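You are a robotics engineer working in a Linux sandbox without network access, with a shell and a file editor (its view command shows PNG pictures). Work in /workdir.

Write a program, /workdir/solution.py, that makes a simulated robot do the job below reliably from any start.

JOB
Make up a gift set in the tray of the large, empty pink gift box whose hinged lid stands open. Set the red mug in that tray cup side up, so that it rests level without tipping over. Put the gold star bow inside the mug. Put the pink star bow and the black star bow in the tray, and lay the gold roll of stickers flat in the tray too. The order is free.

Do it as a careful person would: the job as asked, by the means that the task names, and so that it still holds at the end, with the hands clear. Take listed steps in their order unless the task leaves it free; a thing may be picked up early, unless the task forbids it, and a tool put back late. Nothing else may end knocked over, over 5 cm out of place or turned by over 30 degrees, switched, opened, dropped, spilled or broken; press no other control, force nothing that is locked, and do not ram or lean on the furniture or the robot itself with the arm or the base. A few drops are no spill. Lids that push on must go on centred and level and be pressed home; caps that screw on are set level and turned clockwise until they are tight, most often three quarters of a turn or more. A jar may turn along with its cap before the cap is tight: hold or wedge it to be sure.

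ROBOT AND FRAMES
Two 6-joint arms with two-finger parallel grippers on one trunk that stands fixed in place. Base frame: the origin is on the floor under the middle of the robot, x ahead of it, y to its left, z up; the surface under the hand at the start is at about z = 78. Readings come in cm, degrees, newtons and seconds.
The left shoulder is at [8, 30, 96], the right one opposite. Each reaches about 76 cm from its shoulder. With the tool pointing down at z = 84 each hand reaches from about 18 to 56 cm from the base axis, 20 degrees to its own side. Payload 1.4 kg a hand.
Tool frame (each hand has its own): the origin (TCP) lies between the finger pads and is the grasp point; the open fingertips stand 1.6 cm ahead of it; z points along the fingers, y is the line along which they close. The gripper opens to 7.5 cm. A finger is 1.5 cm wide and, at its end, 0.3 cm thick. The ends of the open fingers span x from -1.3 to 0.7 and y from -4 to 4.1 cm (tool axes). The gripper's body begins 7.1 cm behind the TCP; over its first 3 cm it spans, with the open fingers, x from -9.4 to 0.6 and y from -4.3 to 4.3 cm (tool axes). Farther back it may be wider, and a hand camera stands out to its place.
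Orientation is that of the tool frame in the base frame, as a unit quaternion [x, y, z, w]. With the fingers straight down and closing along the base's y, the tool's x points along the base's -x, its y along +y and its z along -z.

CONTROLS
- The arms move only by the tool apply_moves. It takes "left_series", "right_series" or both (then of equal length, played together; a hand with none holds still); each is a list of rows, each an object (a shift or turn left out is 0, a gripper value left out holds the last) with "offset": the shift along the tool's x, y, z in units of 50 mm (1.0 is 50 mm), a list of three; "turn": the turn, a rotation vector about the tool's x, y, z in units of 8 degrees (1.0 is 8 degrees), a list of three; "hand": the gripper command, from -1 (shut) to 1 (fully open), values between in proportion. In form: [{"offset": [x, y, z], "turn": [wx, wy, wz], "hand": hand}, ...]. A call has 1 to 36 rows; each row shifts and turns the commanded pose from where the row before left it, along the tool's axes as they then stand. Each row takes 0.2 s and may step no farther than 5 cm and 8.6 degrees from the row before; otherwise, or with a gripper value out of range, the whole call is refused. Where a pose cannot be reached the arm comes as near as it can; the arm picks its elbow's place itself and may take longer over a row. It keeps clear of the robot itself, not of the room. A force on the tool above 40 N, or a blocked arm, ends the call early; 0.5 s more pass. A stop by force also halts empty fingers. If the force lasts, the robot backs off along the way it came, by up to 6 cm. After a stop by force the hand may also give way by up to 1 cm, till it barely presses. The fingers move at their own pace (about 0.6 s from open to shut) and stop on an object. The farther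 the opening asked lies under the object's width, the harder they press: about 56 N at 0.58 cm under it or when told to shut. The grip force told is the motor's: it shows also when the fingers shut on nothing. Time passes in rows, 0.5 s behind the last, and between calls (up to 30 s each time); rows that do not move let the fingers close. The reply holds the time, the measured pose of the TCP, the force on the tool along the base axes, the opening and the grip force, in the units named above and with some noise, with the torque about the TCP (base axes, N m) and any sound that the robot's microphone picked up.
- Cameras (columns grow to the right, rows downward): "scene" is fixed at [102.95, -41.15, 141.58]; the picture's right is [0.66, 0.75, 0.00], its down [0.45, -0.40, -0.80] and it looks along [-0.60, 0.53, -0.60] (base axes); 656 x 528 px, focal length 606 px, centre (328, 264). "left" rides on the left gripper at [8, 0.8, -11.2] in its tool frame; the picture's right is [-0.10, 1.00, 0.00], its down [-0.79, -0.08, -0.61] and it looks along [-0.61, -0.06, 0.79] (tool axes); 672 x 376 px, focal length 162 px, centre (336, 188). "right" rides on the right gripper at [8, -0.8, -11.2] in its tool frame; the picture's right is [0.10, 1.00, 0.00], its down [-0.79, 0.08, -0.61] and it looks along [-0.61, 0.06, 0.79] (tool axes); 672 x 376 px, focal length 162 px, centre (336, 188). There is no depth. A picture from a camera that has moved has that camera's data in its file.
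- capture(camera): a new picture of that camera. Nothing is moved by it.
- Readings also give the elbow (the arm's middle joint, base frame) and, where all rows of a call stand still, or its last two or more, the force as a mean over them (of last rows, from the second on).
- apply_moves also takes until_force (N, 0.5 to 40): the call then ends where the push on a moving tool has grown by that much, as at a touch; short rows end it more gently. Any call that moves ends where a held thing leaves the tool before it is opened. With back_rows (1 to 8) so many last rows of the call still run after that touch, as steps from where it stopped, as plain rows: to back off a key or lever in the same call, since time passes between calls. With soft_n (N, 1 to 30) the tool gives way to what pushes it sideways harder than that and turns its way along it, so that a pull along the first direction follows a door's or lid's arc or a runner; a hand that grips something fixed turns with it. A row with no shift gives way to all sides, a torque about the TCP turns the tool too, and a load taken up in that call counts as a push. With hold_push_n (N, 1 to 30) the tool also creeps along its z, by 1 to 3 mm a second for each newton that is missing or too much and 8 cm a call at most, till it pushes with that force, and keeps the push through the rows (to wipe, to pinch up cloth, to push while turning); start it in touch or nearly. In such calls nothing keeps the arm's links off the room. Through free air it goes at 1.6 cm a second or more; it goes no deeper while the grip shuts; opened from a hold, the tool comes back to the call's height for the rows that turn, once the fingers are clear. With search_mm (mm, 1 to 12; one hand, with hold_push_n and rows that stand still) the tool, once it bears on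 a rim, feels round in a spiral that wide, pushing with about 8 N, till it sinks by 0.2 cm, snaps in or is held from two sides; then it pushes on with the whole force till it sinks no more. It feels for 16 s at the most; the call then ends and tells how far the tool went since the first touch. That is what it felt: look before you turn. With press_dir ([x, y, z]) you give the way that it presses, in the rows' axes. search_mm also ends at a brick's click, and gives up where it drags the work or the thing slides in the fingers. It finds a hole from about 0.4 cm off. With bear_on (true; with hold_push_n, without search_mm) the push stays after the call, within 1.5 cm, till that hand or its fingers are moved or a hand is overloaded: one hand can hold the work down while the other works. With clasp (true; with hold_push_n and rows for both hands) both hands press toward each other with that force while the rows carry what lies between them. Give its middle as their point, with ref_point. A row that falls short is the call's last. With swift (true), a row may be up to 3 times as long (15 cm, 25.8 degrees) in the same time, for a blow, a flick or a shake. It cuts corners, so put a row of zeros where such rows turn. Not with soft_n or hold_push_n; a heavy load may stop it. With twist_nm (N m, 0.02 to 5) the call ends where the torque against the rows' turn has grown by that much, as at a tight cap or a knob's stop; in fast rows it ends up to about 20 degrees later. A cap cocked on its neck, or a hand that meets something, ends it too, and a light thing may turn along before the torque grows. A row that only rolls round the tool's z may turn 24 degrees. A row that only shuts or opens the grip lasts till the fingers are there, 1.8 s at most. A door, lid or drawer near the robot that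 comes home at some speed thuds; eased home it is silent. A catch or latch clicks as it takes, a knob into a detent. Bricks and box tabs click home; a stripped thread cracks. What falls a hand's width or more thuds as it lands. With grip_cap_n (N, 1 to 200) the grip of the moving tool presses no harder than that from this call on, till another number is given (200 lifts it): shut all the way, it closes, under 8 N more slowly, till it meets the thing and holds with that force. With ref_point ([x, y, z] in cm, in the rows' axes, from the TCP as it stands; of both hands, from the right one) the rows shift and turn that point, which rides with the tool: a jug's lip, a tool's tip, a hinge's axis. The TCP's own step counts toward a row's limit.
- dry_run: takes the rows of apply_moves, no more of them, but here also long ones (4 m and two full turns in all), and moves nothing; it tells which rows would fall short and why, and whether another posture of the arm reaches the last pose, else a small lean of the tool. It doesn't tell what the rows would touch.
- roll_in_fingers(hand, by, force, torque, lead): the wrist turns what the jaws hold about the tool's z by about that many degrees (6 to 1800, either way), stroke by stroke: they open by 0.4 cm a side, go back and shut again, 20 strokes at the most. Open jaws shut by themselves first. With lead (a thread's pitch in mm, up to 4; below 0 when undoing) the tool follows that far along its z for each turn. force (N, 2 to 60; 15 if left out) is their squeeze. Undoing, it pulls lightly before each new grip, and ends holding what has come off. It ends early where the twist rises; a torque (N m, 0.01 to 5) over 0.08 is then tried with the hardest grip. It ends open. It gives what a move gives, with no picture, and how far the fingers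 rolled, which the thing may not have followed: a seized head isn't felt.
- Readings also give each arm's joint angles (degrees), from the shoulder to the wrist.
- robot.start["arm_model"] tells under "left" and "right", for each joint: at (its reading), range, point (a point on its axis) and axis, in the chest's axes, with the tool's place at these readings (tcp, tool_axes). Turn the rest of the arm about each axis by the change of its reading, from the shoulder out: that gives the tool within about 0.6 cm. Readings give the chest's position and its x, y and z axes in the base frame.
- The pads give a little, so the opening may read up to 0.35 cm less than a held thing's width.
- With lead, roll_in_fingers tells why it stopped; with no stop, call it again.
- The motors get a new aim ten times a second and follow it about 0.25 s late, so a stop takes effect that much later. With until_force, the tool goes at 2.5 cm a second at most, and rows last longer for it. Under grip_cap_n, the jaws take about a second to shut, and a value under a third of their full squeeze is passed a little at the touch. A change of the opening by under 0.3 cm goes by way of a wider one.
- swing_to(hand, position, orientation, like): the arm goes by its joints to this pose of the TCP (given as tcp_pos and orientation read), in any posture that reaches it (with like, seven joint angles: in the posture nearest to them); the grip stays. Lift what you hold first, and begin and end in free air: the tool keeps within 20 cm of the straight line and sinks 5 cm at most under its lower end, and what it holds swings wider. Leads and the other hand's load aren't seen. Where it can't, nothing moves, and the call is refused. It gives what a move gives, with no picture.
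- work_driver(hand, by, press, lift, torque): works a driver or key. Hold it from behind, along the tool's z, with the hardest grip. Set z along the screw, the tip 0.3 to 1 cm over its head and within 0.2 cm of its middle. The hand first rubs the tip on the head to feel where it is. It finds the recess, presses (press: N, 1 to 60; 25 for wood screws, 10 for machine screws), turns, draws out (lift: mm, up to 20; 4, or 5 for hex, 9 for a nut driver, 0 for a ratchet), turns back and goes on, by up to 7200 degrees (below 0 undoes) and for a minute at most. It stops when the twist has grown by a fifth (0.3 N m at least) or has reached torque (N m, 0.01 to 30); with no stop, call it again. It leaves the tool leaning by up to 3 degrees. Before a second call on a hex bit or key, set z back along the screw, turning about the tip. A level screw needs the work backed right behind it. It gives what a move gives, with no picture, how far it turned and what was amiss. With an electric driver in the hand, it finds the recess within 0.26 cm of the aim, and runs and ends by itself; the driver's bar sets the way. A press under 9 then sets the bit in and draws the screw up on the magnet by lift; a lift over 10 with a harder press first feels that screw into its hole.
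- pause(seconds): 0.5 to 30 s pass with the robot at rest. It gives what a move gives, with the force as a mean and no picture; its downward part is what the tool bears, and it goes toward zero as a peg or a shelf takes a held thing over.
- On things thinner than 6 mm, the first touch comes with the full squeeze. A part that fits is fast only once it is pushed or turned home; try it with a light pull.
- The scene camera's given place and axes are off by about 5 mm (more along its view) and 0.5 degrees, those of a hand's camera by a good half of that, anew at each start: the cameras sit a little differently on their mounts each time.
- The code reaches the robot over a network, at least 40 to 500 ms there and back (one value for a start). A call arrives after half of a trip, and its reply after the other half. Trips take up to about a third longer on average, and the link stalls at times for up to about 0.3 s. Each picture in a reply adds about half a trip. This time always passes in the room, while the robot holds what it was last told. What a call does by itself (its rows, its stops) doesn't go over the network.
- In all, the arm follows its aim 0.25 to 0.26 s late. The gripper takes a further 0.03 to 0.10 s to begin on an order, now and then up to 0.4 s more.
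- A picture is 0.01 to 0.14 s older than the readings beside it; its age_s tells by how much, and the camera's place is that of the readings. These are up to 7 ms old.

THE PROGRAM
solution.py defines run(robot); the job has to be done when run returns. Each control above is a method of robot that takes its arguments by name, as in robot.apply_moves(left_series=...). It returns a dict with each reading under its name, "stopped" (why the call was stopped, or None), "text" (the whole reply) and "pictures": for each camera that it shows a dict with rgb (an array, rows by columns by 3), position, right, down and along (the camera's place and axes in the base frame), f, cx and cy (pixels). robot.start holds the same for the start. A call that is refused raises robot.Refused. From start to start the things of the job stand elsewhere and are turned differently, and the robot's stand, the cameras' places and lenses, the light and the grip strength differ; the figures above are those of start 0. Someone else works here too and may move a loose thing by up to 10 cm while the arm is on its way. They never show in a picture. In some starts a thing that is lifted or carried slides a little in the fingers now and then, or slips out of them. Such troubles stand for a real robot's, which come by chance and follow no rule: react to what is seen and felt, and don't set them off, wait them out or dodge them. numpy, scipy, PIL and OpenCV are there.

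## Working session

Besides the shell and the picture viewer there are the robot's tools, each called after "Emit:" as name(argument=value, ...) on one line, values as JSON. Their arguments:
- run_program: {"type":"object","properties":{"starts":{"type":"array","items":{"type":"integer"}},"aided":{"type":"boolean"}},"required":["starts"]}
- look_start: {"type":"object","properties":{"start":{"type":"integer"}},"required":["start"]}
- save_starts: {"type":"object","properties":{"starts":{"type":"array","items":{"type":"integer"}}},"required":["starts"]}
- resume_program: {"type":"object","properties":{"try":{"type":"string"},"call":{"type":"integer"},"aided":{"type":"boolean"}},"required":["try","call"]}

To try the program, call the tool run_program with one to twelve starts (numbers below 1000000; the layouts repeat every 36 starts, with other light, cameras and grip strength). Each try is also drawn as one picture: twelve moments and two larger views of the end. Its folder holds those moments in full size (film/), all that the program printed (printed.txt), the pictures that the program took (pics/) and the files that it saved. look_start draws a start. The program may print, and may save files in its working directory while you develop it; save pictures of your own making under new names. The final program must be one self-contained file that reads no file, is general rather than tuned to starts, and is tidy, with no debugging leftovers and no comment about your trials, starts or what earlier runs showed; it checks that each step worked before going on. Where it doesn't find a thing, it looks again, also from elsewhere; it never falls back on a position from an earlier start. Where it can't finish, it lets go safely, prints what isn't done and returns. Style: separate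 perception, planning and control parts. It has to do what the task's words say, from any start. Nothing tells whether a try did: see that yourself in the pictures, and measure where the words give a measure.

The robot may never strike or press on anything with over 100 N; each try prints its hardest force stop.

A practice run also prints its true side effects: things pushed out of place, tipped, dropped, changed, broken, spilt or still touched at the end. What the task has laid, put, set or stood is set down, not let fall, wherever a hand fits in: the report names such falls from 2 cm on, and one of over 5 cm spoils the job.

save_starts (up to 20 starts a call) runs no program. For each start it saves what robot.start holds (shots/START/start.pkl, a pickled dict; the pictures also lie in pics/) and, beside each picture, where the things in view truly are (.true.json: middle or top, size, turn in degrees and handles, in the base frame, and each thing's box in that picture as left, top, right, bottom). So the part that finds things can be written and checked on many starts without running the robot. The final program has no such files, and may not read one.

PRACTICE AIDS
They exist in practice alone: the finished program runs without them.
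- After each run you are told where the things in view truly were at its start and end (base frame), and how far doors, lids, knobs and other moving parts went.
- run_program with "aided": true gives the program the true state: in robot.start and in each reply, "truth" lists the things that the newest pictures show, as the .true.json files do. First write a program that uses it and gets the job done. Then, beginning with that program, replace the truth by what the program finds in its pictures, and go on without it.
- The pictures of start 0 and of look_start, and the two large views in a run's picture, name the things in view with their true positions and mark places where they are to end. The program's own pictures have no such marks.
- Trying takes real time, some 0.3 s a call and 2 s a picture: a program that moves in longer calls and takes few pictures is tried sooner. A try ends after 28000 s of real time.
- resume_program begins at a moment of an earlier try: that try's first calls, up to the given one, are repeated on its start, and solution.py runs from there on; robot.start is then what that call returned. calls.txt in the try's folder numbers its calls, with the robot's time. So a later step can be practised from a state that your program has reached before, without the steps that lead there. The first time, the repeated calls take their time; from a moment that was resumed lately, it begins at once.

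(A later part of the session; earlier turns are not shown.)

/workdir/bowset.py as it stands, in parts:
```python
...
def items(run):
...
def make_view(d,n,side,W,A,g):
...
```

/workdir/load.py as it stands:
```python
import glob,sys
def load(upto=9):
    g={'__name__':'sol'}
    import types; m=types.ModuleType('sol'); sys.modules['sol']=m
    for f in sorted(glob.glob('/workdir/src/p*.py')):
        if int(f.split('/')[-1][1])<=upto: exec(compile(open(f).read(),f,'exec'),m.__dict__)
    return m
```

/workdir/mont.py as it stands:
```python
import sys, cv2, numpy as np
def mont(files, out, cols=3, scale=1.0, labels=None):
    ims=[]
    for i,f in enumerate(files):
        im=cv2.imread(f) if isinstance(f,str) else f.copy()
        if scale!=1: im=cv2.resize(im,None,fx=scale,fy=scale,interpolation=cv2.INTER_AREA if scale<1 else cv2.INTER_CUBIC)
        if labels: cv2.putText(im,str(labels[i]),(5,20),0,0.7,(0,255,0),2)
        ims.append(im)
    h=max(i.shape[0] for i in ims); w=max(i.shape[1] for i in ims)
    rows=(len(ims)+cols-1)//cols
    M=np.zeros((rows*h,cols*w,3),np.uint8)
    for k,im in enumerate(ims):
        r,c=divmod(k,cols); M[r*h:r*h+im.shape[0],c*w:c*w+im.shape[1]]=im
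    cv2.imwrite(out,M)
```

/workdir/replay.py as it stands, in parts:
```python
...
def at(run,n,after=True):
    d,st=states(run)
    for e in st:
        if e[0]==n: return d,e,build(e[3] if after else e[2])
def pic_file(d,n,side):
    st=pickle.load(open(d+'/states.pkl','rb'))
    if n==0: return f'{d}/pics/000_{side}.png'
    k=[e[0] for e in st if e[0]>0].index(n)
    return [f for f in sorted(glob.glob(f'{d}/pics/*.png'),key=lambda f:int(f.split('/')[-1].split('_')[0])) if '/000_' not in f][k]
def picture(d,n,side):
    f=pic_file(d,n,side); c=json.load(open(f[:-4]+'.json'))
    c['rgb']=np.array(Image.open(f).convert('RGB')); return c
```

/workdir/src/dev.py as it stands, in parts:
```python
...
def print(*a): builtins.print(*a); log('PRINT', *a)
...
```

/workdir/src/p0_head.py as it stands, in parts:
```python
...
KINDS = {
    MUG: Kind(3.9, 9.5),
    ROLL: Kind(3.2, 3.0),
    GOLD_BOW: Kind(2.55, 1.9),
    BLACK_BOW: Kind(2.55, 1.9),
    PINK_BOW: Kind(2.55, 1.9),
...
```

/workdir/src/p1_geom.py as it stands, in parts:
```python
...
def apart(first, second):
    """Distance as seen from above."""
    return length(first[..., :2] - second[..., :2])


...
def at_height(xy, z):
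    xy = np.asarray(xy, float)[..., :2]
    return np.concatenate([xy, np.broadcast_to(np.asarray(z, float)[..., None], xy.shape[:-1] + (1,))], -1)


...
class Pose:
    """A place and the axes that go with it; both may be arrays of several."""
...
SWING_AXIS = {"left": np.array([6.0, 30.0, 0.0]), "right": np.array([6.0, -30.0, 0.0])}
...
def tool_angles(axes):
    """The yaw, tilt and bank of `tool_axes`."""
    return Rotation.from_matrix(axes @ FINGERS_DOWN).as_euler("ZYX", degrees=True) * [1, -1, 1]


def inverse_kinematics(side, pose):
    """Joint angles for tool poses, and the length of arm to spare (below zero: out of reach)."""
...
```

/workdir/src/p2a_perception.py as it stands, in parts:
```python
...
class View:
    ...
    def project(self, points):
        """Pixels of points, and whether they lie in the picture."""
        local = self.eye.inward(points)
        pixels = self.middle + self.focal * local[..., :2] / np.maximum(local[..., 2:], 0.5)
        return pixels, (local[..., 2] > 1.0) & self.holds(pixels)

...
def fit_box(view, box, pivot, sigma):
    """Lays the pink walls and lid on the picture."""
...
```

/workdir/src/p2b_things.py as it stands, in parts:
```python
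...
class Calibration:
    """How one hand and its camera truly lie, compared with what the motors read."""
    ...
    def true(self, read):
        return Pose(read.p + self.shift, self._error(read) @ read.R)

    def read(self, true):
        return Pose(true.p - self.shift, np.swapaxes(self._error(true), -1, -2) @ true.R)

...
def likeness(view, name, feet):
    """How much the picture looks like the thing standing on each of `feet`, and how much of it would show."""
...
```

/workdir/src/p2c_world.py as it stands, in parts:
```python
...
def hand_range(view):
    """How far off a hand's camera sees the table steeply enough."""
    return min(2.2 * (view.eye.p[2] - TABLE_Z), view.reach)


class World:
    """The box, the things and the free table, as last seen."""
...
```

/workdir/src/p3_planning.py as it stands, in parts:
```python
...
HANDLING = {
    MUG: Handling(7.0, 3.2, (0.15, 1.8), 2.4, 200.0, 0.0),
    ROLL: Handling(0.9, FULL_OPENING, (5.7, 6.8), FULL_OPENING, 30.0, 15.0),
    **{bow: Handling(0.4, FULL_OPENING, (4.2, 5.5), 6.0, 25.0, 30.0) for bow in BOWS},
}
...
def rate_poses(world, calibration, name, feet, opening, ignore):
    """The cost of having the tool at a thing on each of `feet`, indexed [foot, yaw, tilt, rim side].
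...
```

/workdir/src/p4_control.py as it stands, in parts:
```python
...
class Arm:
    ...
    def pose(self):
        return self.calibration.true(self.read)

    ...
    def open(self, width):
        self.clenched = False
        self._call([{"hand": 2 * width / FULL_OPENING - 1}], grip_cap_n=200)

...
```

```bash
cd /workdir && cat src/p4_control.py src/dev.py; cat replay.py; cat sm.sh lg.sh; cat ov.py; ls runs | tail -30
```

```text
# ======================================================================================
# Control
# ======================================================================================

ROW_SHIFT, ROW_TURN, ROWS_PER_CALL = 5.0, 8.0, 36   # the units and the limit of apply_moves
FREE_PACE, LADEN_PACE, FINE_PACE = 4.0, 2.5, 1.2    # cm a row
TURN_PACE, BEND_PACE = 6.5, 5.0                     # degrees a row, of the tool and of the elbow
LEAST_LEVER = 7.0                                   # damps corrections that the joints have little lever for
MUG_SAG = 0.00062                                   # radians that a joint gives for each cm of the mug's lever


class Setback(Exception):
    """A step did not go as planned."""


class Arm:
    """Moves one hand to true poses, as far as its calibration knows them."""

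    def __init__(self, robot, side):
        self.robot, self.side = robot, side
        self._take(robot.start)
        self.aim = self.command = self.read   # the command is the aim, raised against the sag of a load
        self.adrift = False                   # whether the robot's own commanded pose may differ from ours
        self.clenched = self.bears_mug = False
        self.told_mount = self.read.inverse() @ camera_pose(robot.start["pictures"][side])
        self.calibration = Calibration(side, self.told_mount)
        self.mount_fitted = False
        self.bearing_looks = 0

    @property
    def pose(self):
        return self.calibration.true(self.read)

    def holds(self, name):
        low, high = HANDLING[name].widths
        return self.clenched and low < self.opening < high

    def view(self, picture=None):
        """What the hand's camera sees, with the gripper masked."""
        view = View(picture or self.robot.capture(camera=self.side)["pictures"][self.side])
        self.read = view.eye @ self.told_mount.inverse()
        if not self.mount_fitted and self.opening > FULL_OPENING - 0.2:
            mount = fit_mount(view, self.read, self.opening)
            if mount is not None:
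                self.calibration.mount, self.mount_fitted = mount, True
        view.eye = self.pose @ self.calibration.mount
        view.block_gripper(self.pose, self.opening, 2 if self.mount_fitted else 6)
        return view

    def follow(self, path, pace):
        """Runs along a dense path through free air."""
        if self.adrift:
            self._anchor()
        path = self.calibration.read(path)
        corners = [self.aim]
        for k in range(len(path.p)):
            if k == len(path.p) - 1 or self._steps(corners[-1], path[k + 1], pace) > 1:
                corners.append(path[k])
        self._run(corners[1:], pace)
        self._anchor()

    def go(self, target, pace=LADEN_PACE, slack=0.0):
        """Goes straight to a pose, unless it is within `slack` of it as seen from above."""
        if apart(target.p, self.pose.p) >= slack:
            self._run([self.calibration.read(target)], pace)

    def settle(self, target, tolerance=0.15):
        """Takes out what friction and sag leave between the hand and a pose close by."""
        for _ in range(4):
            error = target.p - self.pose.p
            if length(error * (1.0, 1.0, 0.3)) < tolerance:
                return
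            self._nudge(error * (1.0, 1.0, 0.7))

    def lower(self, target):
        """Goes down to a pose in short steps, stopping where it meets something; tells the height left."""
        friction = 0.7 + 0.02 * apart(target.p, SWING_AXIS[self.side]) + 0.5 * self.bears_mug
        for _ in range(20):
            error = target.p - self.pose.p
            if error[2] > -0.12 or self.read.p[2] - self.aim.p[2] > friction:
                break
            self._nudge(at_height(0.7 * error * (np.abs(error) > 0.08), 0.0), min(-error[2], 1.0))
        return self.pose.p[2] - target.p[2]

    def rest_mug(self):
        """Stops bearing the mug's weight, so that the ground takes it."""
        self.bears_mug = False
        self._run([Pose(at_height(self.aim.p, self.read.p[2] - 0.6), self.aim.R)], FINE_PACE / 2)

    def open(self, width):
        self.clenched = False
        self._call([{"hand": 2 * width / FULL_OPENING - 1}], grip_cap_n=200)

    def shut(self, force):
        self.clenched = True
        self._call([{"hand": -1.0}], grip_cap_n=force)
        for _ in range(3):
            before = self.opening
            self._call([{}])
            if abs(self.opening - before) < 0.08:
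                return

    def _nudge(self, shift, drop=0.0):
        """Shifts the aim by the three big joints alone, which does not stir up the wrist's friction, and lowers it."""
        joints = inverse_kinematics(self.side, self.aim)[0]
        axes = np.array([UP, *[heading(joints[0] + 90.0)] * 2])
        sweeps = np.cross(axes, self.aim.p - [SWING_AXIS[self.side], *arm_points(self.side, joints)[:2]])
        turns = np.linalg.solve(sweeps @ sweeps.T + LEAST_LEVER ** 2 * np.eye(3), sweeps @ shift)
        tipping = from_vector(np.degrees(turns @ axes))
        self._run([Pose(self.aim.p + turns @ sweeps - drop * UP, tipping @ self.aim.R)], FINE_PACE)

    def _steps(self, first, last, pace):
        bend = inverse_kinematics(self.side, last)[0][2] - inverse_kinematics(self.side, first)[0][2]
        return max(length(last.p - first.p) / pace, length(to_vector(first.R.T @ last.R)) / TURN_PACE,
                   abs(bend) / BEND_PACE)

    def _command_for(self, aim):
        """The pose to ask for: raised against the mug's weight, and within reach."""
        if self.bears_mug:
            levers = aim.p - arm_points(self.side, inverse_kinematics(self.side, aim)[0])[:3]
            lifts = MUG_SAG * np.cross(levers, UP)
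            aim = Pose(aim.p + np.cross(lifts, levers).sum(0), from_vector(np.degrees(lifts.sum(0))) @ aim.R)
        return within_reach(self.side, aim)

    def _anchor(self):
        """Makes the robot's commanded pose and ours the same again."""
        orientation = Rotation.from_matrix(self.command.R).as_quat().tolist()
        try:
            self._take(self.robot.swing_to(hand=self.side, position=self.command.p.tolist(),
                                           orientation=orientation, like=self.joints))
            self.adrift = False
        except self.robot.Refused:
            self.adrift = True

    def _run(self, aims, pace):
        rows, last = [], self.command
        for corner in map(self._command_for, aims):
            count = max(int(np.ceil(self._steps(last, corner, pace) - 0.05)), 1)
            shift, spin = (corner.p - last.p) / count, to_vector(last.R.T @ corner.R) / count
            for _ in range(count):
                rows.append({"offset": (shift @ last.R / ROW_SHIFT).tolist(), "turn": (spin / ROW_TURN).tolist()})
                last = Pose(last.p + shift, last.R @ from_vector(spin))
        self.aim, self.command = aims[-1], last
        for first in range(0, len(rows), ROWS_PER_CALL):
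            if not self._call(rows[first:first + ROWS_PER_CALL]):
                break

    def _call(self, rows, **options):
        """Sends rows; tells whether all were within reach."""
        try:
            reply = self.robot.apply_moves(**{f"{self.side}_series": rows}, **options)
            self._take(reply)
            trouble, short = reply["stopped"], any("out of reach" in key for key in reply)
        except self.robot.Refused as refusal:
            trouble, short = str(refusal), True
        if trouble or short:
            self.bears_mug &= self.holds(MUG)
            self.aim, self.command, self.adrift = self.read, self._command_for(self.read), True
        if trouble:
            raise Setback(f"the {self.side} arm was stopped: {trouble}")
        return not short

    def _take(self, reply):
        side = self.side
        self.read = Pose(np.array(reply[f"{side}_tcp_pos"], float),
                         Rotation.from_quat(reply[f"{side}_orientation"]).as_matrix())
        self.joints = list(reply[f"{side}_joint angles"])
        self.opening = reply[f"{side}_grip_width"]


# ---------------- development logging (not part of the final program) ----------------
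import builtins, pickle, time, traceback
np.set_printoptions(suppress=True, linewidth=220, precision=2)
_log = None
_truth = {}
def log(*a): builtins.print(*a, file=_log, flush=True)
def print(*a): builtins.print(*a); log('PRINT', *a)
class _Robot:
    def __init__(s, r): s.r = r; s.start = r.start; s.Refused = r.Refused; s.n = 0; s.t = 0; s.truth = r.start.get('truth'); s.last = r.start
    def apply_moves(s, **k):
        s.n += 1; r = s.r.apply_moves(**k); s.t = r.get('t'); s.last = r; return r
    def pause(s, **k):
        s.n += 1; r = s.r.pause(**k); s.t = r.get('t'); s.last = r; return r
    def swing_to(s, **k):
        try: r = s.r.swing_to(**k)
        except s.Refused as e: s.n += 1; log(f'  [{s.n}] ANCHOR refused {e}'); raise
        s.n += 1; key = k['hand'] + '_tcp_pos'; d = np.subtract(r[key], s.last[key])
        if length(d) > 0.6 or r['stopped']: log(f'  [{s.n}] ANCHOR moved {d}', r['stopped'])
        s.t = r.get('t'); s.last = r; return r
    def capture(s, **k):
        s.n += 1; r = s.r.capture(**k); s.truth = r.get('truth'); return r
    def __getattr__(s, k): return getattr(s.r, k)
def _wrap(cls, name, before=None, after=None):
    f = getattr(cls, name)
    def g(self, *a, **k):
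        x = before(self, *a, **k) if before else None
        try: r = f(self, *a, **k)
        except Setback:
            if after and name == '_call': after(self, None, x, *a, **k)
            raise
        if after: after(self, r, x, *a, **k)
        return r
    setattr(cls, name, g)
def _called(arm, r, x, rows, **k):
    R = arm.robot.last; side = arm.side
    extra = [key for key in R if 'reach' in key or 'sound' in key or 'heard' in key]
    log(f"  [{arm.robot.n}] t{arm.robot.t} {side[0]} rows {len(rows)} at {arm.pose.p} {tool_angles(arm.pose.R).round()} lag {arm.read.p - x.p} {(inverse_kinematics(side, arm.read)[0] - inverse_kinematics(side, x)[0]).round(1)} F {np.round(R[side + '_ft_force'])} w {arm.opening} g {R[side + '_grasp_force']}", R['stopped'] or '', *[(e, R[e]) for e in extra])
def _ended(kind):
    def f(arm, r, n, target, *a, **k): log(f'  {kind} {arm.robot.n - n} err {target.p - arm.pose.p} rot {length(to_vector(target.R.T @ arm.pose.R)):.1f}')
    return f
_wrap(Arm, 'settle', lambda arm, *a, **k: arm.robot.n, _ended('settled'))
_wrap(Arm, 'lower', lambda arm, *a, **k: arm.robot.n, _ended('lowered'))
_wrap(Arm, '_call', lambda arm, *a, **k: arm.aim, _called)
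def _state(job): return pickle.dumps(dict(box=None if job.world.box is None else vars(job.world.box), things={k: vars(v) for k, v in job.world.things.items()},
    handle=job.world.handle, held=job.world.held, bow_let_go=job.world.bow_let_go, bow_seen=job.world.bow_seen_in_mug, clutter=(job.world.clutter*255).astype(np.uint8), grip=job.grip and vars(job.grip.pose),
    arms={s: dict(read=vars(a.read), opening=a.opening, told=vars(a.told_mount), mount=vars(a.calibration.mount), fitted=a.mount_fitted, twist=a.calibration.twist, shift=a.calibration.shift, known=a.calibration.known) for s, a in job.arms.items()}))
_states = []
def _looked(job, r, x, arm=None, *a, **k):
    side = arm.side if isinstance(arm, Arm) else 'scene'
    T = job.robot.truth
    _states.append((job.robot.n, side, x, _state(job), T)); pickle.dump(_states, open('states.pkl', 'wb'))
    W = job.world; o = f"LOOK [{job.robot.n}] {side} {r}"
    if side != 'scene': o += f" twist {arm.calibration.twist.round(1)} shift {arm.calibration.shift}"
    if job.grip: o += f" grip {job.grip.pose.p} up {(arm.pose.R @ job.grip.pose.R[:, 2]) if side != 'scene' else ''}"
    o += ' | ' + ' '.join(f"{n[:6]}{p.p[:2].round(1)}" for n, p in W.things.items()) + f" h{len(W.handle_bearings())}"
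    log(o)
    if T and W.box is not None:
        b = [t for t in T if t['name'] == 'large magnetic gift box']
        if b: _truth['box'] = Pose(at_height(np.array(b[0]['centre']), 78.0), turn(2, b[0]['yaw'] + 90))
        X = W.box @ _truth['box'].inverse() if 'box' in _truth else Pose(np.zeros(3), np.eye(3))
        o = '     truth'
        for t in T:
            if t['name'] in ('mug', 'star bow', 'seal sticker roll'):
                c = np.array(t['centre'], float)
                if t['name'] == 'mug': c -= 1.9 * heading(t['yaw'])
                c = X.outward(c); o += f" {t['name'][:4]}{c.round(1)}" + (f"tilt{t.get('tilt')}" if t.get('tilt') else '')
                if side != 'scene' and length(c - arm.pose.p) < 9: o += f"<tool {arm.pose.inward(c).round(1)}>"
        log(o)
_wrap(Job, 'look', lambda job, *a, **k: _state(job), _looked)
_wrap(Job, 'look_from_afar', lambda job, *a, **k: _state(job), _looked)
_wrap(Job, 'pick', lambda job, arm, m: log(f"PICK {m.name} {m.side} {tool_angles(m.axes).round()} rim {m.rim} -> {m.goal} {m.wish.p} cost {m.cost:.1f}"))
_wrap(Job, 'set_down', lambda job, arm, goal, wish: log(f"SET {goal} {wish and wish.p}"))
_gim = gold_in_mug
def gold_in_mug(view, mug):
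    g = _gim(view, mug)
    if g is not None: log('GOLD', g)
    return g
for _n in ('search', 'inspect', 'recover', 'look_into_mug'): _wrap(Job, _n, lambda job, _n=_n: log(_n.upper(), job.world.missing(), job.world.unseen))
_run = run
def run(robot):
    global _log
    _log = open('log.txt', 'w'); t0 = time.process_time()
    try: _run(_Robot(robot))
    except Exception:
        log(traceback.format_exc()); builtins.print(traceback.format_exc()[-600:])
    log('cpu', time.process_time() - t0)
import pickle, sys, numpy as np, json, glob
from load import load
from PIL import Image
S=load(9); np.set_printoptions(suppress=True,linewidth=200,precision=2)
def states(run):
    d=glob.glob(f'runs/{run}*')[0]
    return d, pickle.load(open(d+'/states.pkl','rb'))
def build(blob):
    s=pickle.loads(blob); W=S.World(); P=lambda d: S.Pose(d['p'],d['R'])
    W.box=s['box'] and P(s['box']); W.things={k:P(v) for k,v in s['things'].items()}; W.handle=s['handle']; W.held=s['held']; W.bow_let_go=s['bow_let_go']; W.bow_seen_in_mug=s['bow_seen']
    if s.get('clutter') is not None: W.clutter=s['clutter'].astype(np.float32)/255
    else: W.clutter[:]=0
    A={}
    for side,a in s['arms'].items():
        arm=S.Arm.__new__(S.Arm); arm.side=side; arm.read=P(a['read']); arm.command=arm.read; arm.opening=a['opening']; arm.told_mount=P(a['told'])
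        arm.calibration=S.Calibration(side,P(a['mount']),a['twist'],a['shift'],a['known']); arm.mount_fitted=a['fitted']; A[side]=arm
    grip=s['grip'] and P(s['grip'])
    return W,A,grip
def at(run,n,after=True):
    d,st=states(run)
    for e in st:
        if e[0]==n: return d,e,build(e[3] if after else e[2])
def pic_file(d,n,side):
    st=pickle.load(open(d+'/states.pkl','rb'))
    if n==0: return f'{d}/pics/000_{side}.png'
    k=[e[0] for e in st if e[0]>0].index(n)
    return [f for f in sorted(glob.glob(f'{d}/pics/*.png'),key=lambda f:int(f.split('/')[-1].split('_')[0])) if '/000_' not in f][k]
def picture(d,n,side):
    f=pic_file(d,n,side); c=json.load(open(f[:-4]+'.json'))
    c['rgb']=np.array(Image.open(f).convert('RGB')); return c
# summary of a run: sm.sh 012_start3
awk '{ if (match($0,/\[[0-9]+\]/)) { n=substr($0,RSTART+1,RLENGTH-2)+0 } if ($0 ~ /^(PICK|PRINT|SEARCH|INSPECT|GOLD|cpu|Trace)/ || $0 ~ /ANCHOR/) print n, $0 }' runs/$1/log.txt | sed -E 's/ +/ /g; s/\[ /[/g; s/\. /  /g; s/\.\]/]/g; s/ +/ /g' | cut -c1-130
# usage: lg.sh run start from to [width]
awk -v a=$3 -v b=$4 '{ if (match($0,/\[[0-9]+\]/)) { n=substr($0,RSTART+1,RLENGTH-2)+0 } if (n>=a && n<=b) print }' runs/$1_start$2/log.txt | sed -E 's/ +/ /g; s/\[ /[/g; s/\. /  /g; s/\.\]/]/g; s/ +/ /g' | cut -c1-${5:-170}
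# ov.py run n[,n...] : hand picture with the believed things drawn in
from replay import *
import cv2
from mont import mont
run=sys.argv[1]; fs=[]
for n in map(int,sys.argv[2].split(',')):
    d,e,(W,A,g)=at(run,n); side=e[1]; pic=picture(d,n,side); k=2
    v=S.View(pic)
    if side!='scene': v.eye=A[side].pose@A[side].calibration.mount
    im=cv2.resize(pic['rgb'],None,fx=k,fy=k,interpolation=cv2.INTER_CUBIC)
    def dots(P,c):
        px,ok=v.project(P)
        for p in px[ok]: cv2.circle(im,tuple(np.rint((p+.5)*k-.5).astype(int).tolist()),1,c,-1)
    T=dict(W.things)
    if g and side!='scene' and W.held: T[W.held]=A[side].pose@g
    for name,p in T.items():
        K=S.KINDS[name]
        for z in (0,K.height): dots(p.outward(S.at_height(K.radius*S.RIM[::2],z)),(0,255,0))
    if W.box is not None: dots(W.box.outward(S.BOX_EDGES[::2]),(0,128,255))
    if len(sys.argv)>3:
        x0,y0,x1,y1=map(int,sys.argv[3].split(',')); im=im[y0*k:y1*k,x0*k:x1*k]
    Image.fromarray(im).save(f'v/o{n}.png'); fs.append(f'v/o{n}.png')
mont(fs,'v/a.png',2,1.0 if len(sys.argv)>3 else 0.6)
027_start147
028_start106
028_start142
028_start146
028_start147
028_start184
028_start186
028_start188
028_start81
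029_start106
029_start142
029_start186
029_start70
030_start142
031_start142
031_start219
031_start220
031_start225
031_start231
031_start233
031_start237
031_start246
032_start142
032_start200
032_start201
032_start202
032_start203
032_start204
032_start235
032_start250
```

```bash
cd /workdir && cat bowset.py t_bows.py; cat > t_reach.py <<'E'
import json,glob,numpy as np
from load import load
S=load(9)
out=[]
for f in glob.glob('shots/*/pics/000_scene.true.json')+glob.glob('shots/*/pics/*scene*.true.json'):
    T=json.load(open(f)); T=T if isinstance(T,list) else T.get('things',T)
    for t in T:
        if t['name'] in('mug','star bow','seal sticker roll'):
            c=np.array(t['centre']); out.append((min(S.apart(c,a) for a in S.SWING_AXIS.values()),t['name'],f.split('/')[1]))
out=sorted(set(out),reverse=True)
for n in ('mug','star bow','seal sticker roll'): print(n,[(round(a,1),c) for a,b,c in out if b==n][:40:4])
W=S.World(); W.box=S.Pose(np.array([200.,0,78]),np.eye(3)); W.clutter[:]=0
for name in (S.MUG,S.ROLL,S.PINK_BOW):
    r=np.arange(60,82.); feet=S.at_height(np.column_stack([6+r,30+0*r]),78.)
    c=S.rate_poses(W,S.Calibration('left'),name,feet,S.HANDLING[name].approach,(name,))
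    print(name,r[np.isfinite(c.reshape(len(r),-1).min(1))].max())
E
python t_reach.py
```

```text
# cache of labelled views
from crop import *
import os,re
def items(run):
    d,st=states(run); B=None; last={}
    ok={int(m[0]) for m in re.findall(r'LOOK \[(\d+)\] (left|right) True',open(d+'/log.txt').read())}
    for n,side,b,a,T in st:
        if not T: continue
        W,A,g=build(a)
        bx=[t for t in T if t['name']=='large magnetic gift box']
        if bx: B=S.Pose(S.at_height(np.array(bx[0]['centre']),78.),S.turn(2,bx[0]['yaw']+90))
        if (n==0 and side!='scene') or B is None or W.box is None: continue
        X=W.box@B.inverse()
        bows=[X.outward(np.array(t['centre'])) for t in T if t['name']=='star bow']
        lab={}
        for name in S.BOWS:
            if name==W.held or (name==S.GOLD_BOW and W.bow_let_go is not None): lab[name]='none'
            elif name in W.things:
                c=[p for p in bows if S.apart(p,W.things[name].p)<4.5 and p[2]<80.5]
                if c: last[name]=min(c,key=lambda p:S.apart(p,W.things[name].p))
                if name in last and S.apart(last[name],W.things[name].p)<4.5: lab[name]=last[name]
        yield d,n,side,W,A,g,lab,n in ok
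def make_view(d,n,side,W,A,g):
    pic=picture(d,n,side); v=S.View(pic)
    if side=='scene':
        for s,a in A.items(): v.block_arm(s,a.pose,a.opening)
    else:
        arm=A[side]; v.eye=arm.pose@arm.calibration.mount; v.block_gripper(arm.pose,arm.opening,2)
        if g is not None and W.held: v.paint(v.blocked,(arm.pose@g).outward(S.body_points(W.held)),6)
    v.screen_slabs(W.slabs())
    for foot,radius,top in S.POSTS: v.screen_body(np.vstack([S.at_height(foot+radius*S.RIM[::9],z) for z in (83.,top)]))
    return v
from bowset import *
from multiprocessing import Pool
def work(run):
    out=[]
    for d,n,side,W,A,g,lab,sure in items(run):
        if run.startswith('009') and n%2: continue
        v=make_view(d,n,side,W,A,g); W.bow_let_go=None
        for name in S.KINDS:
            if name in lab:
                feet,score=W._candidates(v,name,side!='scene')[:2]
                t=lab[name]; near=np.zeros(len(feet),bool) if isinstance(t,str) else S.apart(feet,t)<4.5
                if not isinstance(t,str):
                    shown=S.likeness(v,name,W.on_ground(t)[None])[1][0]; away=S.apart(t,v.eye.p)
                    if shown>0.8 and (side=='scene' or away<S.hand_range(v)):
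                        out.append(('T',run,n,side,name,score[near].max() if near.any() else -1,t[0],t[1],away,bool(W.in_tray(t))))
                far=np.ones(len(feet),bool) if isinstance(t,str) else S.apart(feet,t)>7
                if far.any():
                    k=np.where(far,score,-9).argmax(); out.append(('F',run,n,side,name,score[k],feet[k,0],feet[k,1],S.apart(feet[k],v.eye.p),False))
            if name in W.things: W._cover(v,name)
    return out
if __name__=='__main__':
    runs=[r.split('/')[1] for p in sys.argv[1:] for r in sorted(glob.glob(f'runs/{p}*')) if os.path.exists(r+'/states.pkl')]
    R=sum(Pool(2).map(work,runs,1),[]); pickle.dump(R,open('v/bows.pkl','wb'))
    for name in S.BOWS:
        for cam in ('scene','hand'):
            sel=[r for r in R if r[4]==name and (r[3]=='scene')==(cam=='scene')]
            T=sorted([r for r in sel if r[0]=='T'],key=lambda r:r[5]); F=sorted([r for r in sel if r[0]=='F'],key=lambda r:-r[5])
            f=lambda r:f"{r[1]},{r[2]},{name[0]},{r[6]:.1f},{r[7]:.1f}({r[5]:.2f})"
            print(name,cam,len(T),'T pct',np.percentile([r[5] for r in T],[2,10,50]),'F>.6',sum(r[5]>.6 for r in F),'F>.45',sum(r[5]>.45 for r in F))
            print('   worstT',*map(f,T[:5])); print('   worstF',*map(f,F[:4]))
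mug [(np.float64(71.2), '194'), (np.float64(69.9), '3'), (np.float64(68.8), '195'), (np.float64(65.8), '30'), (np.float64(64.9), '9'), (np.float64(64.4), '197'), (np.float64(64.1), '26'), (np.float64(63.7), '178'), (np.float64(62.8), '156'), (np.float64(62.3), '145')]
star bow [(np.float64(64.1), '4'), (np.float64(60.5), '199'), (np.float64(57.4), '20'), (np.float64(55.8), '177'), (np.float64(52.7), '19'), (np.float64(52.6), '159'), (np.float64(52.4), '170'), (np.float64(52.1), '148'), (np.float64(51.9), '129'), (np.float64(51.6), '123')]
seal sticker roll [(np.float64(49.1), '24'), (np.float64(48.5), '158'), (np.float64(48.0), '174'), (np.float64(47.6), '172'), (np.float64(47.5), '182'), (np.float64(47.3), '187'), (np.float64(47.1), '159'), (np.float64(45.1), '176'), (np.float64(44.9), '144'), (np.float64(44.4), '156')]
red mug 75.0
gold roll of stickers 70.0
pink star bow 69.0
```

```bash
cd /workdir && cp -r src src_bak7 && cat > t_d.py <<'E'
from bowset import *
for run,n,name in (('032_start202',66,S.ROLL),('032_start203',201,S.PINK_BOW)):
    d,e,(W0,_,_)=at(run,n,False); d,e,(W,A,g)=at(run,n)
    v=make_view(d,n,e[1],W,A,g); foot=W0.things[name].p
    print(run,e[1],foot,v.project(foot),S.likeness(v,name,foot[None]),S.apart(foot,v.eye.p),S.hand_range(v))
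    for r in (3,4.5,6): print(r,v.project(foot+S.at_height(r*S.RIM,S.KINDS[name].height))[1].mean())
    print([t['centre'] for t in e[4] or [] if 'roll' in t['name'] or 'bow' in t['name']])
E
python t_d.py; python ov.py 032_start202 66 && cp v/o66.png v/b1.png; python ov.py 032_start203 201; python -c "
from mont import mont; mont(['v/b1.png','v/o201.png'],'v/a.png',1,0.8)"
```

```text
032_start202 right [ 69.45 -14.63  78.3 ] (array([345.57,  48.35]), np.True_) (array([-0.03]), array([1.])) 15.575804802909996 34.74328207936797
3 1.0
4.5 1.0
6 1.0
[[55.8, 17.9, 79.6], [30.5, 13.6, 78.9], [38.1, 27.4, 78.9], [68.9, -13.9, 79.8]]
032_start203 left [ 60.12 -10.42  79.19] (array([165.83,   6.19]), np.True_) (array([0.13]), array([0.81])) 22.141476796612032 42.784017491427704
3 0.7638888888888888
4.5 0.6527777777777778
6 0.625
[[61.4, -8.1, 79.2], [62.5, -16.8, 79.2], [70.3, -12.1, 79.8]]
```

View /workdir/v/a.png

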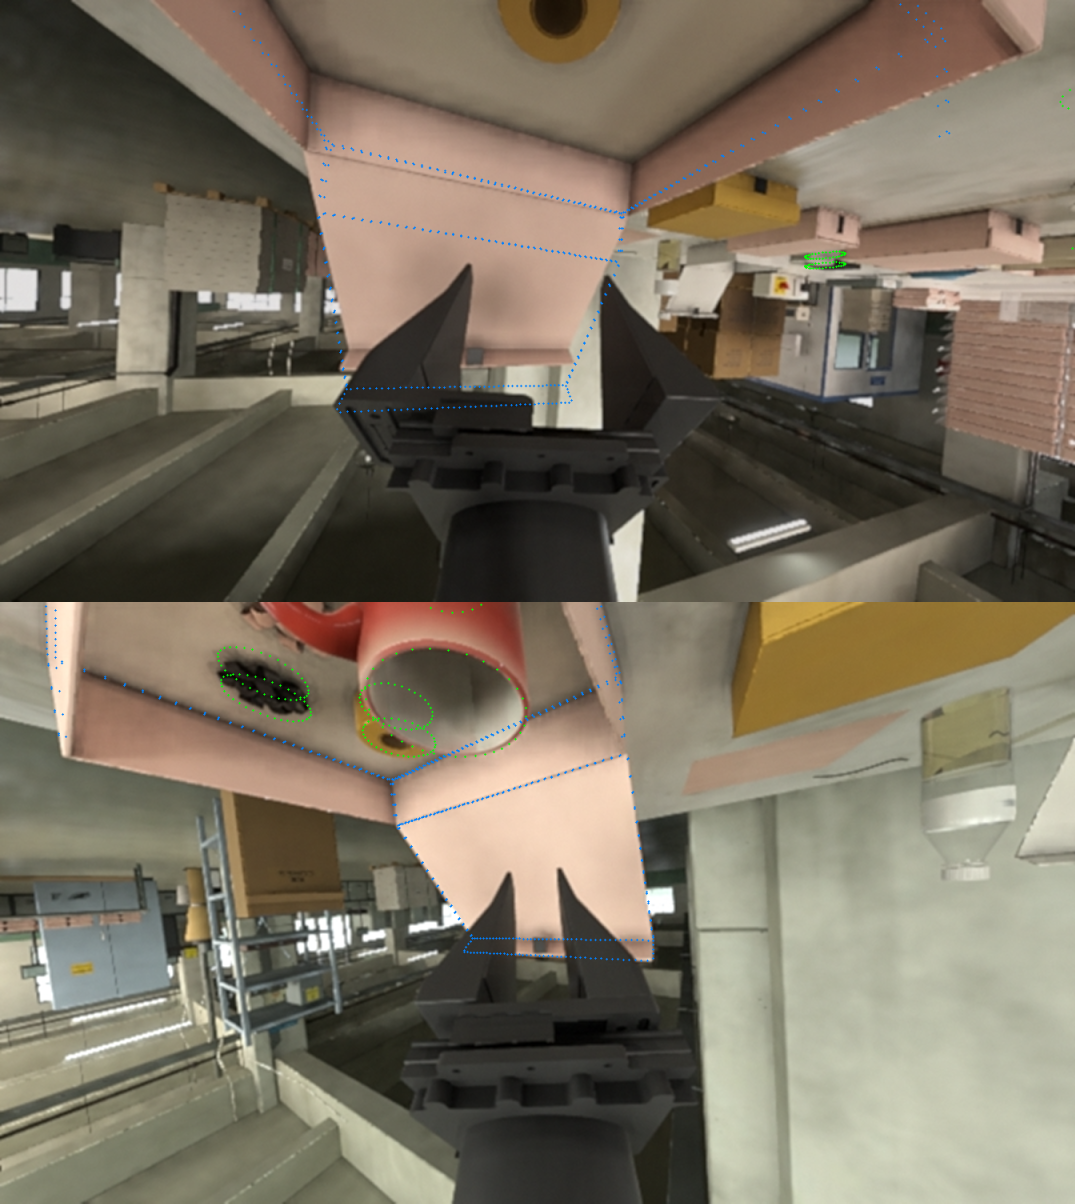

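```bash
cd /workdir && ./lg.sh 032 202 30 72 210 | grep -v "rows 1 " 
```

```text
LOOK [30] left True twist [1.1 3.3 -2.7] shift [0.34 -1.17 -0.15] | red mu[56.2 16.9] gold r[31.8 -24.1] black [39.4 26.6] pink s[85.1 45.5] h3
 truth mug[55.8 16.9 82.7] star[56.2 16.9 79.6] star[30.8 12.8 78.9] star[38.5 26.5 78.9] seal[31.6 -24 79.5]
LOOK [31] scene None | red mu[56.2 16.9] gold r[31.8 -24.1] black [39.4 26.6] pink s[85.1 45.5] h3
 truth mug[55.8 16.9 82.7] star[56.2 16.9 79.6] star[30.8 12.8 78.9] star[38.5 26.5 78.9] seal[31.6 -24 79.5]
LOOK_INTO_MUG [] set()
 [32] t54.9 l rows 15 at [48.3 13.77 92.65] [-104 -14 0] lag [-0.1 -0.05 0.65] [0.1 -0.6 -0.6 0.7 -0.5 0.4] F [-4 2 0] w 6.03 g 0.0 
GOLD True
LOOK [34] left True twist [0.4 3.8 -2.5] shift [0.53 -1.09 0.24] | red mu[56.2 16.9] gold r[31.8 -24.1] black [38.6 26.3] pink s[85.1 45.5] h3
 truth mug[55.8 16.9 82.7] star[56.2 16.9 79.6] star[30.8 12.8 78.9] star[38.5 26.5 78.9] seal[31.6 -24 79.5]
 [35] t70.6 l rows 25 at [31.59 55.36 96.92] [45 19 -0] lag [0.14 -0.09 -0.08] [-0.2 0.5 -0.5 0.5 -0.2 -0.2] F [-1 -2 -0] w 6.03 g 0.0 
PICK gold roll of stickers right [53 40 -0] rim 0 -> tray [68.47 -14.93 78.3 ] cost 2.4
 [38] t78.5 r rows 21 at [31.28 -24.81 91.64] [52 40 1] lag [-0.17 -0.24 0.14] [-0.5 -0.3 -0.2 0.9 -0.1 -0.2] F [-0 0 1] w 7.51 g 0.1 
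LOOK [40] right True twist [-5.4 1.6 -1.2] shift [0.04 -0.78 0.9 ] | red mu[56.2 16.9] gold r[32 -23.8] black [38.6 26.3] pink s[85.1 45.5] h3
 truth mug[55.8 16.9 82.7] star[56.2 16.9 79.6] star[30.8 12.8 78.9] star[38.5 26.5 78.9] seal[31.6 -24 79.5]
 [41] t82.8 r rows 4 at [31.74 -24.27 83.8 ] [53 40 0] lag [0.07 0.03 0.31] [0.2 -0.4 -0.7 1.1 -0.2 -0.1] F [-1 -0 -1] w 7.51 g 0.0 
LOOK [42] right True twist [-5.3 1.6 -0.9] shift [-0.1 -0.68 0.94] | red mu[56.2 16.9] gold r[32 -23.8] black [38.6 26.3] pink s[85.1 45.5] h3
 truth mug[55.8 16.9 82.7] star[56.2 16.9 79.6] star[30.8 12.8 78.9] star[38.5 26.5 78.9] seal[31.6 -24 79.5]<tool [2.7 0.2 3.4]>
 settled 0 err [-0.1 -0.08 -0.17] rot 0.3
 lowered 4 err [-0.1 -0.08 -0.03] rot 0.4
 [49] t92.3 r rows 3 at [31.18 -24.09 83.2 ] [53 40 1] lag [-0.43 0.08 -0.39] [0.2 0.3 0.8 -0.5 0.1 0.1] F [0 -1 -4] w 6.27 g 29.4 
 [50] t94.2 r rows 5 at [31.25 -24.05 93.53] [52 40 1] lag [-0.42 0.24 -0.47] [0.6 0 0.9 -0.3 -0.1 -0.4] F [-1 0 -3] w 6.27 g 28.8 
SET tray [68.47 -14.93 78.3 ]
 [51] t101.6 r rows 26 at [66.06 -15.74 91.81] [14 45 0] lag [-0.21 -0.29 0.31] [-0.3 -0.4 -0.2 1 0.3 0.4] F [-12 -3 -2] w 6.25 g 28.1 
LOOK [53] right True twist [-4.5 1 -0.9] shift [-0.59 -0.89 1.14] grip [1.13 0 2.2 ] up [-0.07 -0.01 1 ] | red mu[56.2 16.9] black [38.6 26.3] pink s[85.1 45.5] h3
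 truth mug[55.8 16.9 82.7] star[56.2 16.9 79.6] star[30.8 12.8 78.9] star[38.5 26.5 78.9] seal[65.9 -15.9 91 ]tilt2<tool [0.9 -0.1 1 ]>
 [55] t107.3 r rows 4 at [67.8 -15.2 83.82] [13 50 -0] lag [0.02 -0.11 0.69] [-0 -0.5 -0.7 1.2 -0.3 0 ] F [0 0 2] w 6.24 g 28.2 
 settled 0 err [-0.02 0.11 -0.69] rot 0.3
 lowered 7 err [-0.63 -0.2 -0.32] rot 2.9
 [64] t118.2 r rows 5 at [67.8 -15.17 83.09] [13 51 0] lag [-0.14 -0.14 -1.12] [-0.1 1.2 -0.3 0.1 0.1 0.2] F [10 2 -3] w 7.49 g 0.1 
 [65] t120.4 r rows 6 at [67.73 -15.24 92.58] [13 48 0] lag [-0.05 -0.15 -1.42] [-0.1 2.4 -2.4 1.6 0.1 -0.1] F [12 3 0] w 7.49 g 0.0 
LOOK [66] right False twist [-4.5 1 -0.9] shift [-0.59 -0.89 1.14] | red mu[56.2 16.9] black [38.6 26.3] pink s[85.1 45.5] h3
 truth mug[55.8 16.9 82.7] star[56.2 16.9 79.6] star[30.8 12.8 78.9] star[38.5 26.5 78.9] seal[69.1 -15 79.8]
LOOK [67] scene None | red mu[56.2 16.9] black [38.6 26.3] pink s[85.1 45.5] h3
 truth mug[55.8 16.9 82.7] star[56.2 16.9 79.6] star[30.8 12.8 78.9] star[38.5 26.5 78.9] seal[69.1 -15 79.8]
SEARCH ['gold roll of stickers'] {'gold roll of stickers'}
 [68] t130.0 r rows 25 at [31.18 -55.26 96.95] [-45 20 0] lag [-0.28 0.2 -0.05] [-0 -0.8 1.2 -0.5 -0.1 0 ] F [-4 3 -2] w 7.49 g 0.0 
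LOOK [70] scene None | red mu[56.2 16.9] black [38.6 26.3] pink s[85.1 45.5] h3
 truth mug[55.8 16.9 82.7] star[56.2 16.9 79.6] star[30.8 12.8 78.9] star[38.5 26.5 78.9] seal[69.1 -15 79.8]
 [71] t135.0 l rows 6 at [12.37 65.36 97.23] [80 20 -0] lag [0.12 -0.09 0.23] [-0.1 -0.4 0.1 0.1 -0.3 -0.3] F [0 -4 -2] w 6.03 g 0.0 
```

```bash
cd /workdir && ./lg.sh 032 202 55 66 210; sed -n '60,70p' runs/032_start202/calls.txt | cut -c1-250; python - <<'E'
from bowset import *
d,e,(W,A,g)=at('032_start202',66)
pic=picture(d,66,'right'); print({k:v for k,v in pic.items() if k!='rgb'})
arm=A['right']
v=make_view(d,66,'right',W,A,g)
for sg in ((1,1,1,.5,.5,.4),(3,3,3,1,1,.6),(6,6,6,1.5,1.5,1)):
    f=S.fit_box(v,W.box,arm.pose.p,sg); print(f.motion,f.share,f.count)
E
```

```text
 [55] t107.3 r rows 4 at [67.8 -15.2 83.82] [13 50 -0] lag [0.02 -0.11 0.69] [-0 -0.5 -0.7 1.2 -0.3 0 ] F [0 0 2] w 6.24 g 28.2 
 settled 0 err [-0.02 0.11 -0.69] rot 0.3
 [56] t108.3 r rows 1 at [67.72 -15.25 82.72] [13 50 -0] lag [-0.06 -0.23 0.59] [-0.1 -0.4 -0.8 1.6 -0.2 0 ] F [-7 -2 2] w 6.24 g 28.1 
 [57] t109.6 r rows 1 at [67.75 -15.14 81.68] [13 50 0] lag [-0.02 -0.23 0.55] [-0.2 -0.7 0 0.7 0.1 0 ] F [-5 -2 2] w 6.24 g 28.1 
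 [58] t110.7 r rows 1 at [67.87 -15.1 81.47] [13 50 0] lag [0.1 -0.19 0.89] [-0.2 -0.8 -0.3 1 0.1 0.1] F [1 0 2] w 6.24 g 27.8 
 [59] t111.8 r rows 1 at [68.04 -14.97 81.48] [13 51 0] lag [0.32 -0.06 1.24] [-0.1 -1.1 -0.1 0.2 -0.1 -0 ] F [7 1 2] w 6.24 g 28.2 
 [60] t112.8 r rows 1 at [68.16 -14.97 81.48] [13 51 0] lag [0.59 0.02 1.6 ] [-0.1 -1.1 -0.6 0.1 0 -0 ] F [-3 -2 3] w 6.24 g 28.0 
 [61] t113.9 r rows 1 at [68.32 -15.04 81.46] [13 52 0] lag [0.96 0.02 1.95] [-0.2 -1.1 -0.9 -0.5 -0 0 ] F [0 0 4] w 6.24 g 27.9 
 [62] t115.1 r rows 1 at [68.41 -14.89 81.45] [13 53 0] lag [1.37 0.16 2.3 ] [-0.2 -1.2 -0.8 -1.8 -0.1 -0 ] F [-2 -1 4] w 6.24 g 27.9 
 lowered 7 err [-0.63 -0.2 -0.32] rot 2.9
 [63] t116.4 r rows 1 at [67.94 -15.03 80.81] [13 52 0] lag [0.9 0.02 1.66] [-0.2 -1.1 -0.2 -1.2 -0 0 ] F [-1 -1 3] w 7.49 g 0.1 
 [64] t118.2 r rows 5 at [67.8 -15.17 83.09] [13 51 0] lag [-0.14 -0.14 -1.12] [-0.1 1.2 -0.3 0.1 0.1 0.2] F [10 2 -3] w 7.49 g 0.1 
 [65] t120.4 r rows 6 at [67.73 -15.24 92.58] [13 48 0] lag [-0.05 -0.15 -1.42] [-0.1 2.4 -2.4 1.6 0.1 -0.1] F [12 3 0] w 7.49 g 0.0 
LOOK [66] right False twist [-4.5 1 -0.9] shift [-0.59 -0.89 1.14] | red mu[56.2 16.9] black [38.6 26.3] pink s[85.1 45.5] h3
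 truth mug[55.8 16.9 82.7] star[56.2 16.9 79.6] star[30.8 12.8 78.9] star[38.5 26.5 78.9] seal[69.1 -15 79.8]
60 112.8 s apply_moves
61 113.9 s apply_moves
62 115.1 s apply_moves
63 116.4 s apply_moves
64 118.2 s apply_moves
65 120.4 s apply_moves
66 120.8 s capture
67 122.2 s capture
68 130.0 s apply_moves
69 131.1 s swing_to
70 131.4 s capture
{'position': [55.39, -17.95, 93.86], 'right': [-0.297, 0.9505, -0.0916], 'down': [0.1186, 0.132, 0.9842], 'along': [0.9475, 0.2814, -0.1519], 'f': 162.1, 'cx': 336.0, 'cy': 188.0, 'age_s': 0.049}
[ 0.    5.84  0.1   0.67 -0.6  -0.39] 0.24347826086956523 56
[-1.49  5.12 -0.49 -1.69 -0.19 -3.66] 0.897196261682243 192
[-1.45  5.06 -0.39 -1.68 -0.25 -3.7 ] 0.8967136150234741 191
```

```bash
cd /workdir && python - <<'E'
from bowset import *
for after in (False,True):
    d,e,(W,A,g)=at('032_start202',66,after); a=A['right']; print(a.read.p,S.tool_angles(a.read.R),S.inverse_kinematics('right',a.read))
print(pic_file(d,66,'right'))
print([ (t['name'],t['centre'],t.get('box')) for t in e[4] if 'roll' in t['name'] or 'magnetic' in t['name']])
for n in (53,67,70):
    d,e,(W,A,g)=at('032_start202',n); print(n,[ (t['name'],t['centre'],t.get('yaw'),t.get('tilt')) for t in e[4] if 'roll' in t['name'] or 'magnetic' in t['name']], A['right'].read.p)
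E
ls runs/032_start202/pics | head -40; ./lg.sh 032 202 68 69 250
```

```text
[ 68.32 -14.35  91.44] [14.44 43.83 -1.73] (array([14.56, 65.82, 26.5 , 43.85, -1.81, -0.09]), np.float64(0.3181328922130504))
[ 68.39 -14.23  91.28] [14.64 43.7  -1.85] (array([14.67, 67.06, 24.35, 44.89, -1.87, -0.02]), np.float64(0.21988268364577834))
runs/032_start202/pics/082_right.png
000_left.json
000_left.png
000_right.json
000_right.png
000_scene.json
000_scene.png
008_left.json
008_left.png
010_left.json
010_left.png
024_left.json
024_left.png
026_left.json
026_left.png
037_left.json
037_left.png
038_scene.json
038_scene.png
042_left.json
042_left.png
050_right.json
050_right.png
052_right.json
052_right.png
066_right.json
066_right.png
082_right.json
082_right.png
083_scene.json
083_scene.png
087_scene.json
087_scene.png
093_scene.json
093_scene.png
099_left.json
099_left.png
102_left.json
102_left.png
106_left.json
106_left.png
 [68] t130.0 r rows 25 at [31.18 -55.26 96.95] [-45 20 0] lag [-0.28 0.2 -0.05] [-0 -0.8 1.2 -0.5 -0.1 0 ] F [-4 3 -2] w 7.49 g 0.0 Traceback (most recent call last):
  File "<stdin>", line 5, in <module>
KeyError: 'centre'
```

```bash
cd /workdir && python - <<'E'
from bowset import *
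for n in (53,66,67,70):
    d,e,(W,A,g)=at('032_start202',n); print(n,[t for t in e[4] if ('roll' in t['name'] or 'magnetic' in t['name'])])
E
ls runs/032_start202/ runs/032_start202/film; python ov.py 032_start202 53,66
```

```text
53 [{'name': 'pink large magnetic gift box tray', 'top': [72.0, -14.0, 78.2], 'size': [33.5, 24.2], 'yaw': -92.0}, {'name': 'seal sticker roll', 'centre': [65.7, -14.9, 91.0], 'size': [6.4, 6.4, 3.0], 'yaw': -85.0, 'tilt': 2, 'foot_top_z': [89.3, 92.6]}, {'name': 'large magnetic gift box', 'centre': [72.0, -14.0, 81.5], 'size': [34.5, 25.2, 7.0], 'yaw': -92.0, 'tilt': 0, 'foot_top_z': [78.0, 85.0]}, {'name': 'pink large magnetic gift box lid', 'centre': [92.7, -14.7, 96.8], 'handles': [[96.1, -23.5, 107.8]], 'moves': 'turns', 'axis': [0.03, 1.0, 0.0], 'pivot': [84.6, -14.4, 85.0], 'now': 125.0, 'shut_open': [0.0, 125.0]}, {'name': 'pink large magnetic gift box ribbon tab', 'centre': [96.3, -14.8, 106.4], 'moves': 'turns', 'axis': [0.03, 1.0, 0.0], 'pivot': [96.3, -14.8, 107.9], 'now': -124.6, 'shut_open': [-150.0, 150.0]}, {'name': 'gold magnetic gift box ribbon tab', 'centre': [80.8, 20.0, 79.3], 'moves': 'turns', 'axis': [0.0, 1.0, 0.0], 'pivot': [80.8, 20.0, 80.4], 'now': 0.0, 'shut_open': [-150.0, 150.0]}, {'name': 'gold magnetic gift box lid', 'centre': [85.8, 20.0, 82.9], 'handles': [[80.7, 16.0, 80.6]], 'moves': 'turns', 'axis': [0.0, 1.0, 0.0], 'pivot': [93.0, 20.0, 83.0], 'now': -0.0, 'shut_open': [0.0, 125.0]}, {'name': 'magnetic gift box', 'centre': [87.0, 20.0, 80.5], 'size': [16.0, 12.0, 5.0], 'yaw': -90.0, 'tilt': 0, 'foot_top_z': [78.0, 83.0]}]
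66 [{'name': 'pink large magnetic gift box tray', 'top': [72.0, -14.0, 78.2], 'size': [33.5, 24.2], 'yaw': -92.0}, {'name': 'seal sticker roll', 'centre': [68.9, -13.9, 79.8], 'size': [6.4, 6.4, 3.0], 'yaw': -85.0, 'tilt': 0, 'foot_top_z': [78.3, 81.3]}, {'name': 'large magnetic gift box', 'centre': [72.0, -14.0, 81.5], 'size': [34.5, 25.2, 7.0], 'yaw': -92.0, 'tilt': 0, 'foot_top_z': [78.0, 85.0]}, {'name': 'pink large magnetic gift box lid', 'centre': [92.7, -14.7, 96.8], 'handles': [[96.1, -23.5, 107.8]], 'moves': 'turns', 'axis': [0.03, 1.0, 0.0], 'pivot': [84.6, -14.4, 85.0], 'now': 125.0, 'shut_open': [0.0, 125.0]}, {'name': 'pink large magnetic gift box ribbon tab', 'centre': [96.3, -14.8, 106.4], 'moves': 'turns', 'axis': [0.03, 1.0, 0.0], 'pivot': [96.3, -14.8, 107.9], 'now': -124.6, 'shut_open': [-150.0, 150.0]}, {'name': 'gold magnetic gift box ribbon tab', 'centre': [80.8, 20.0, 79.3], 'moves': 'turns', 'axis': [0.0, 1.0, 0.0], 'pivot': [80.8, 20.0, 80.4], 'now': 0.0, 'shut_open': [-150.0, 150.0]}, {'name': 'gold magnetic gift box lid', 'centre': [85.8, 20.0, 82.9], 'handles': [[80.7, 16.0, 80.6]], 'moves': 'turns', 'axis': [0.0, 1.0, 0.0], 'pivot': [93.0, 20.0, 83.0], 'now': -0.0, 'shut_open': [0.0, 125.0]}, {'name': 'magnetic gift box', 'centre': [87.0, 20.0, 80.5], 'size': [16.0, 12.0, 5.0], 'yaw': -90.0, 'tilt': 0, 'foot_top_z': [78.0, 83.0]}]
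67 [{'name': 'pink large magnetic gift box tray', 'top': [72.0, -14.0, 78.2], 'size': [33.5, 24.2], 'yaw': -92.0}, {'name': 'seal sticker roll', 'centre': [68.9, -13.9, 79.8], 'size': [6.4, 6.4, 3.0], 'yaw': -85.0, 'tilt': 0, 'foot_top_z': [78.3, 81.3]}, {'name': 'large magnetic gift box', 'centre': [72.0, -14.0, 81.5], 'size': [34.5, 25.2, 7.0], 'yaw': -92.0, 'tilt': 0, 'foot_top_z': [78.0, 85.0]}, {'name': 'pink large magnetic gift box lid', 'centre': [92.7, -14.7, 96.8], 'handles': [[96.1, -23.5, 107.8]], 'moves': 'turns', 'axis': [0.03, 1.0, 0.0], 'pivot': [84.6, -14.4, 85.0], 'now': 125.0, 'shut_open': [0.0, 125.0]}, {'name': 'pink large magnetic gift box ribbon tab', 'centre': [96.3, -14.8, 106.4], 'moves': 'turns', 'axis': [0.03, 1.0, 0.0], 'pivot': [96.3, -14.8, 107.9], 'now': -124.6, 'shut_open': [-150.0, 150.0]}, {'name': 'gold magnetic gift box ribbon tab', 'centre': [80.8, 20.0, 79.3], 'moves': 'turns', 'axis': [0.0, 1.0, 0.0], 'pivot': [80.8, 20.0, 80.4], 'now': 0.0, 'shut_open': [-150.0, 150.0]}, {'name': 'gold magnetic gift box lid', 'centre': [85.8, 20.0, 82.9], 'handles': [[80.7, 16.0, 80.6]], 'moves': 'turns', 'axis': [0.0, 1.0, 0.0], 'pivot': [93.0, 20.0, 83.0], 'now': -0.0, 'shut_open': [0.0, 125.0]}, {'name': 'magnetic gift box', 'centre': [87.0, 20.0, 80.5], 'size': [16.0, 12.0, 5.0], 'yaw': -90.0, 'tilt': 0, 'foot_top_z': [78.0, 83.0]}]
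70 [{'name': 'pink large magnetic gift box tray', 'top': [72.0, -14.0, 78.2], 'size': [33.5, 24.2], 'yaw': -92.0}, {'name': 'seal sticker roll', 'centre': [68.9, -13.9, 79.8], 'size': [6.4, 6.4, 3.0], 'yaw': -85.0, 'tilt': 0, 'foot_top_z': [78.3, 81.3]}]
runs/032_start202/:
calls.txt
film
film.png
log.txt
pics
printed.txt
solution.py
states.pkl

runs/032_start202/film:
00_0s.png
01_24s.png
02_49s.png
03_85s.png
04_114s.png
05_131s.png
06_174s.png
07_224s.png
08_268s.png
09_318s.png
10_381s.png
11_394s.png
```

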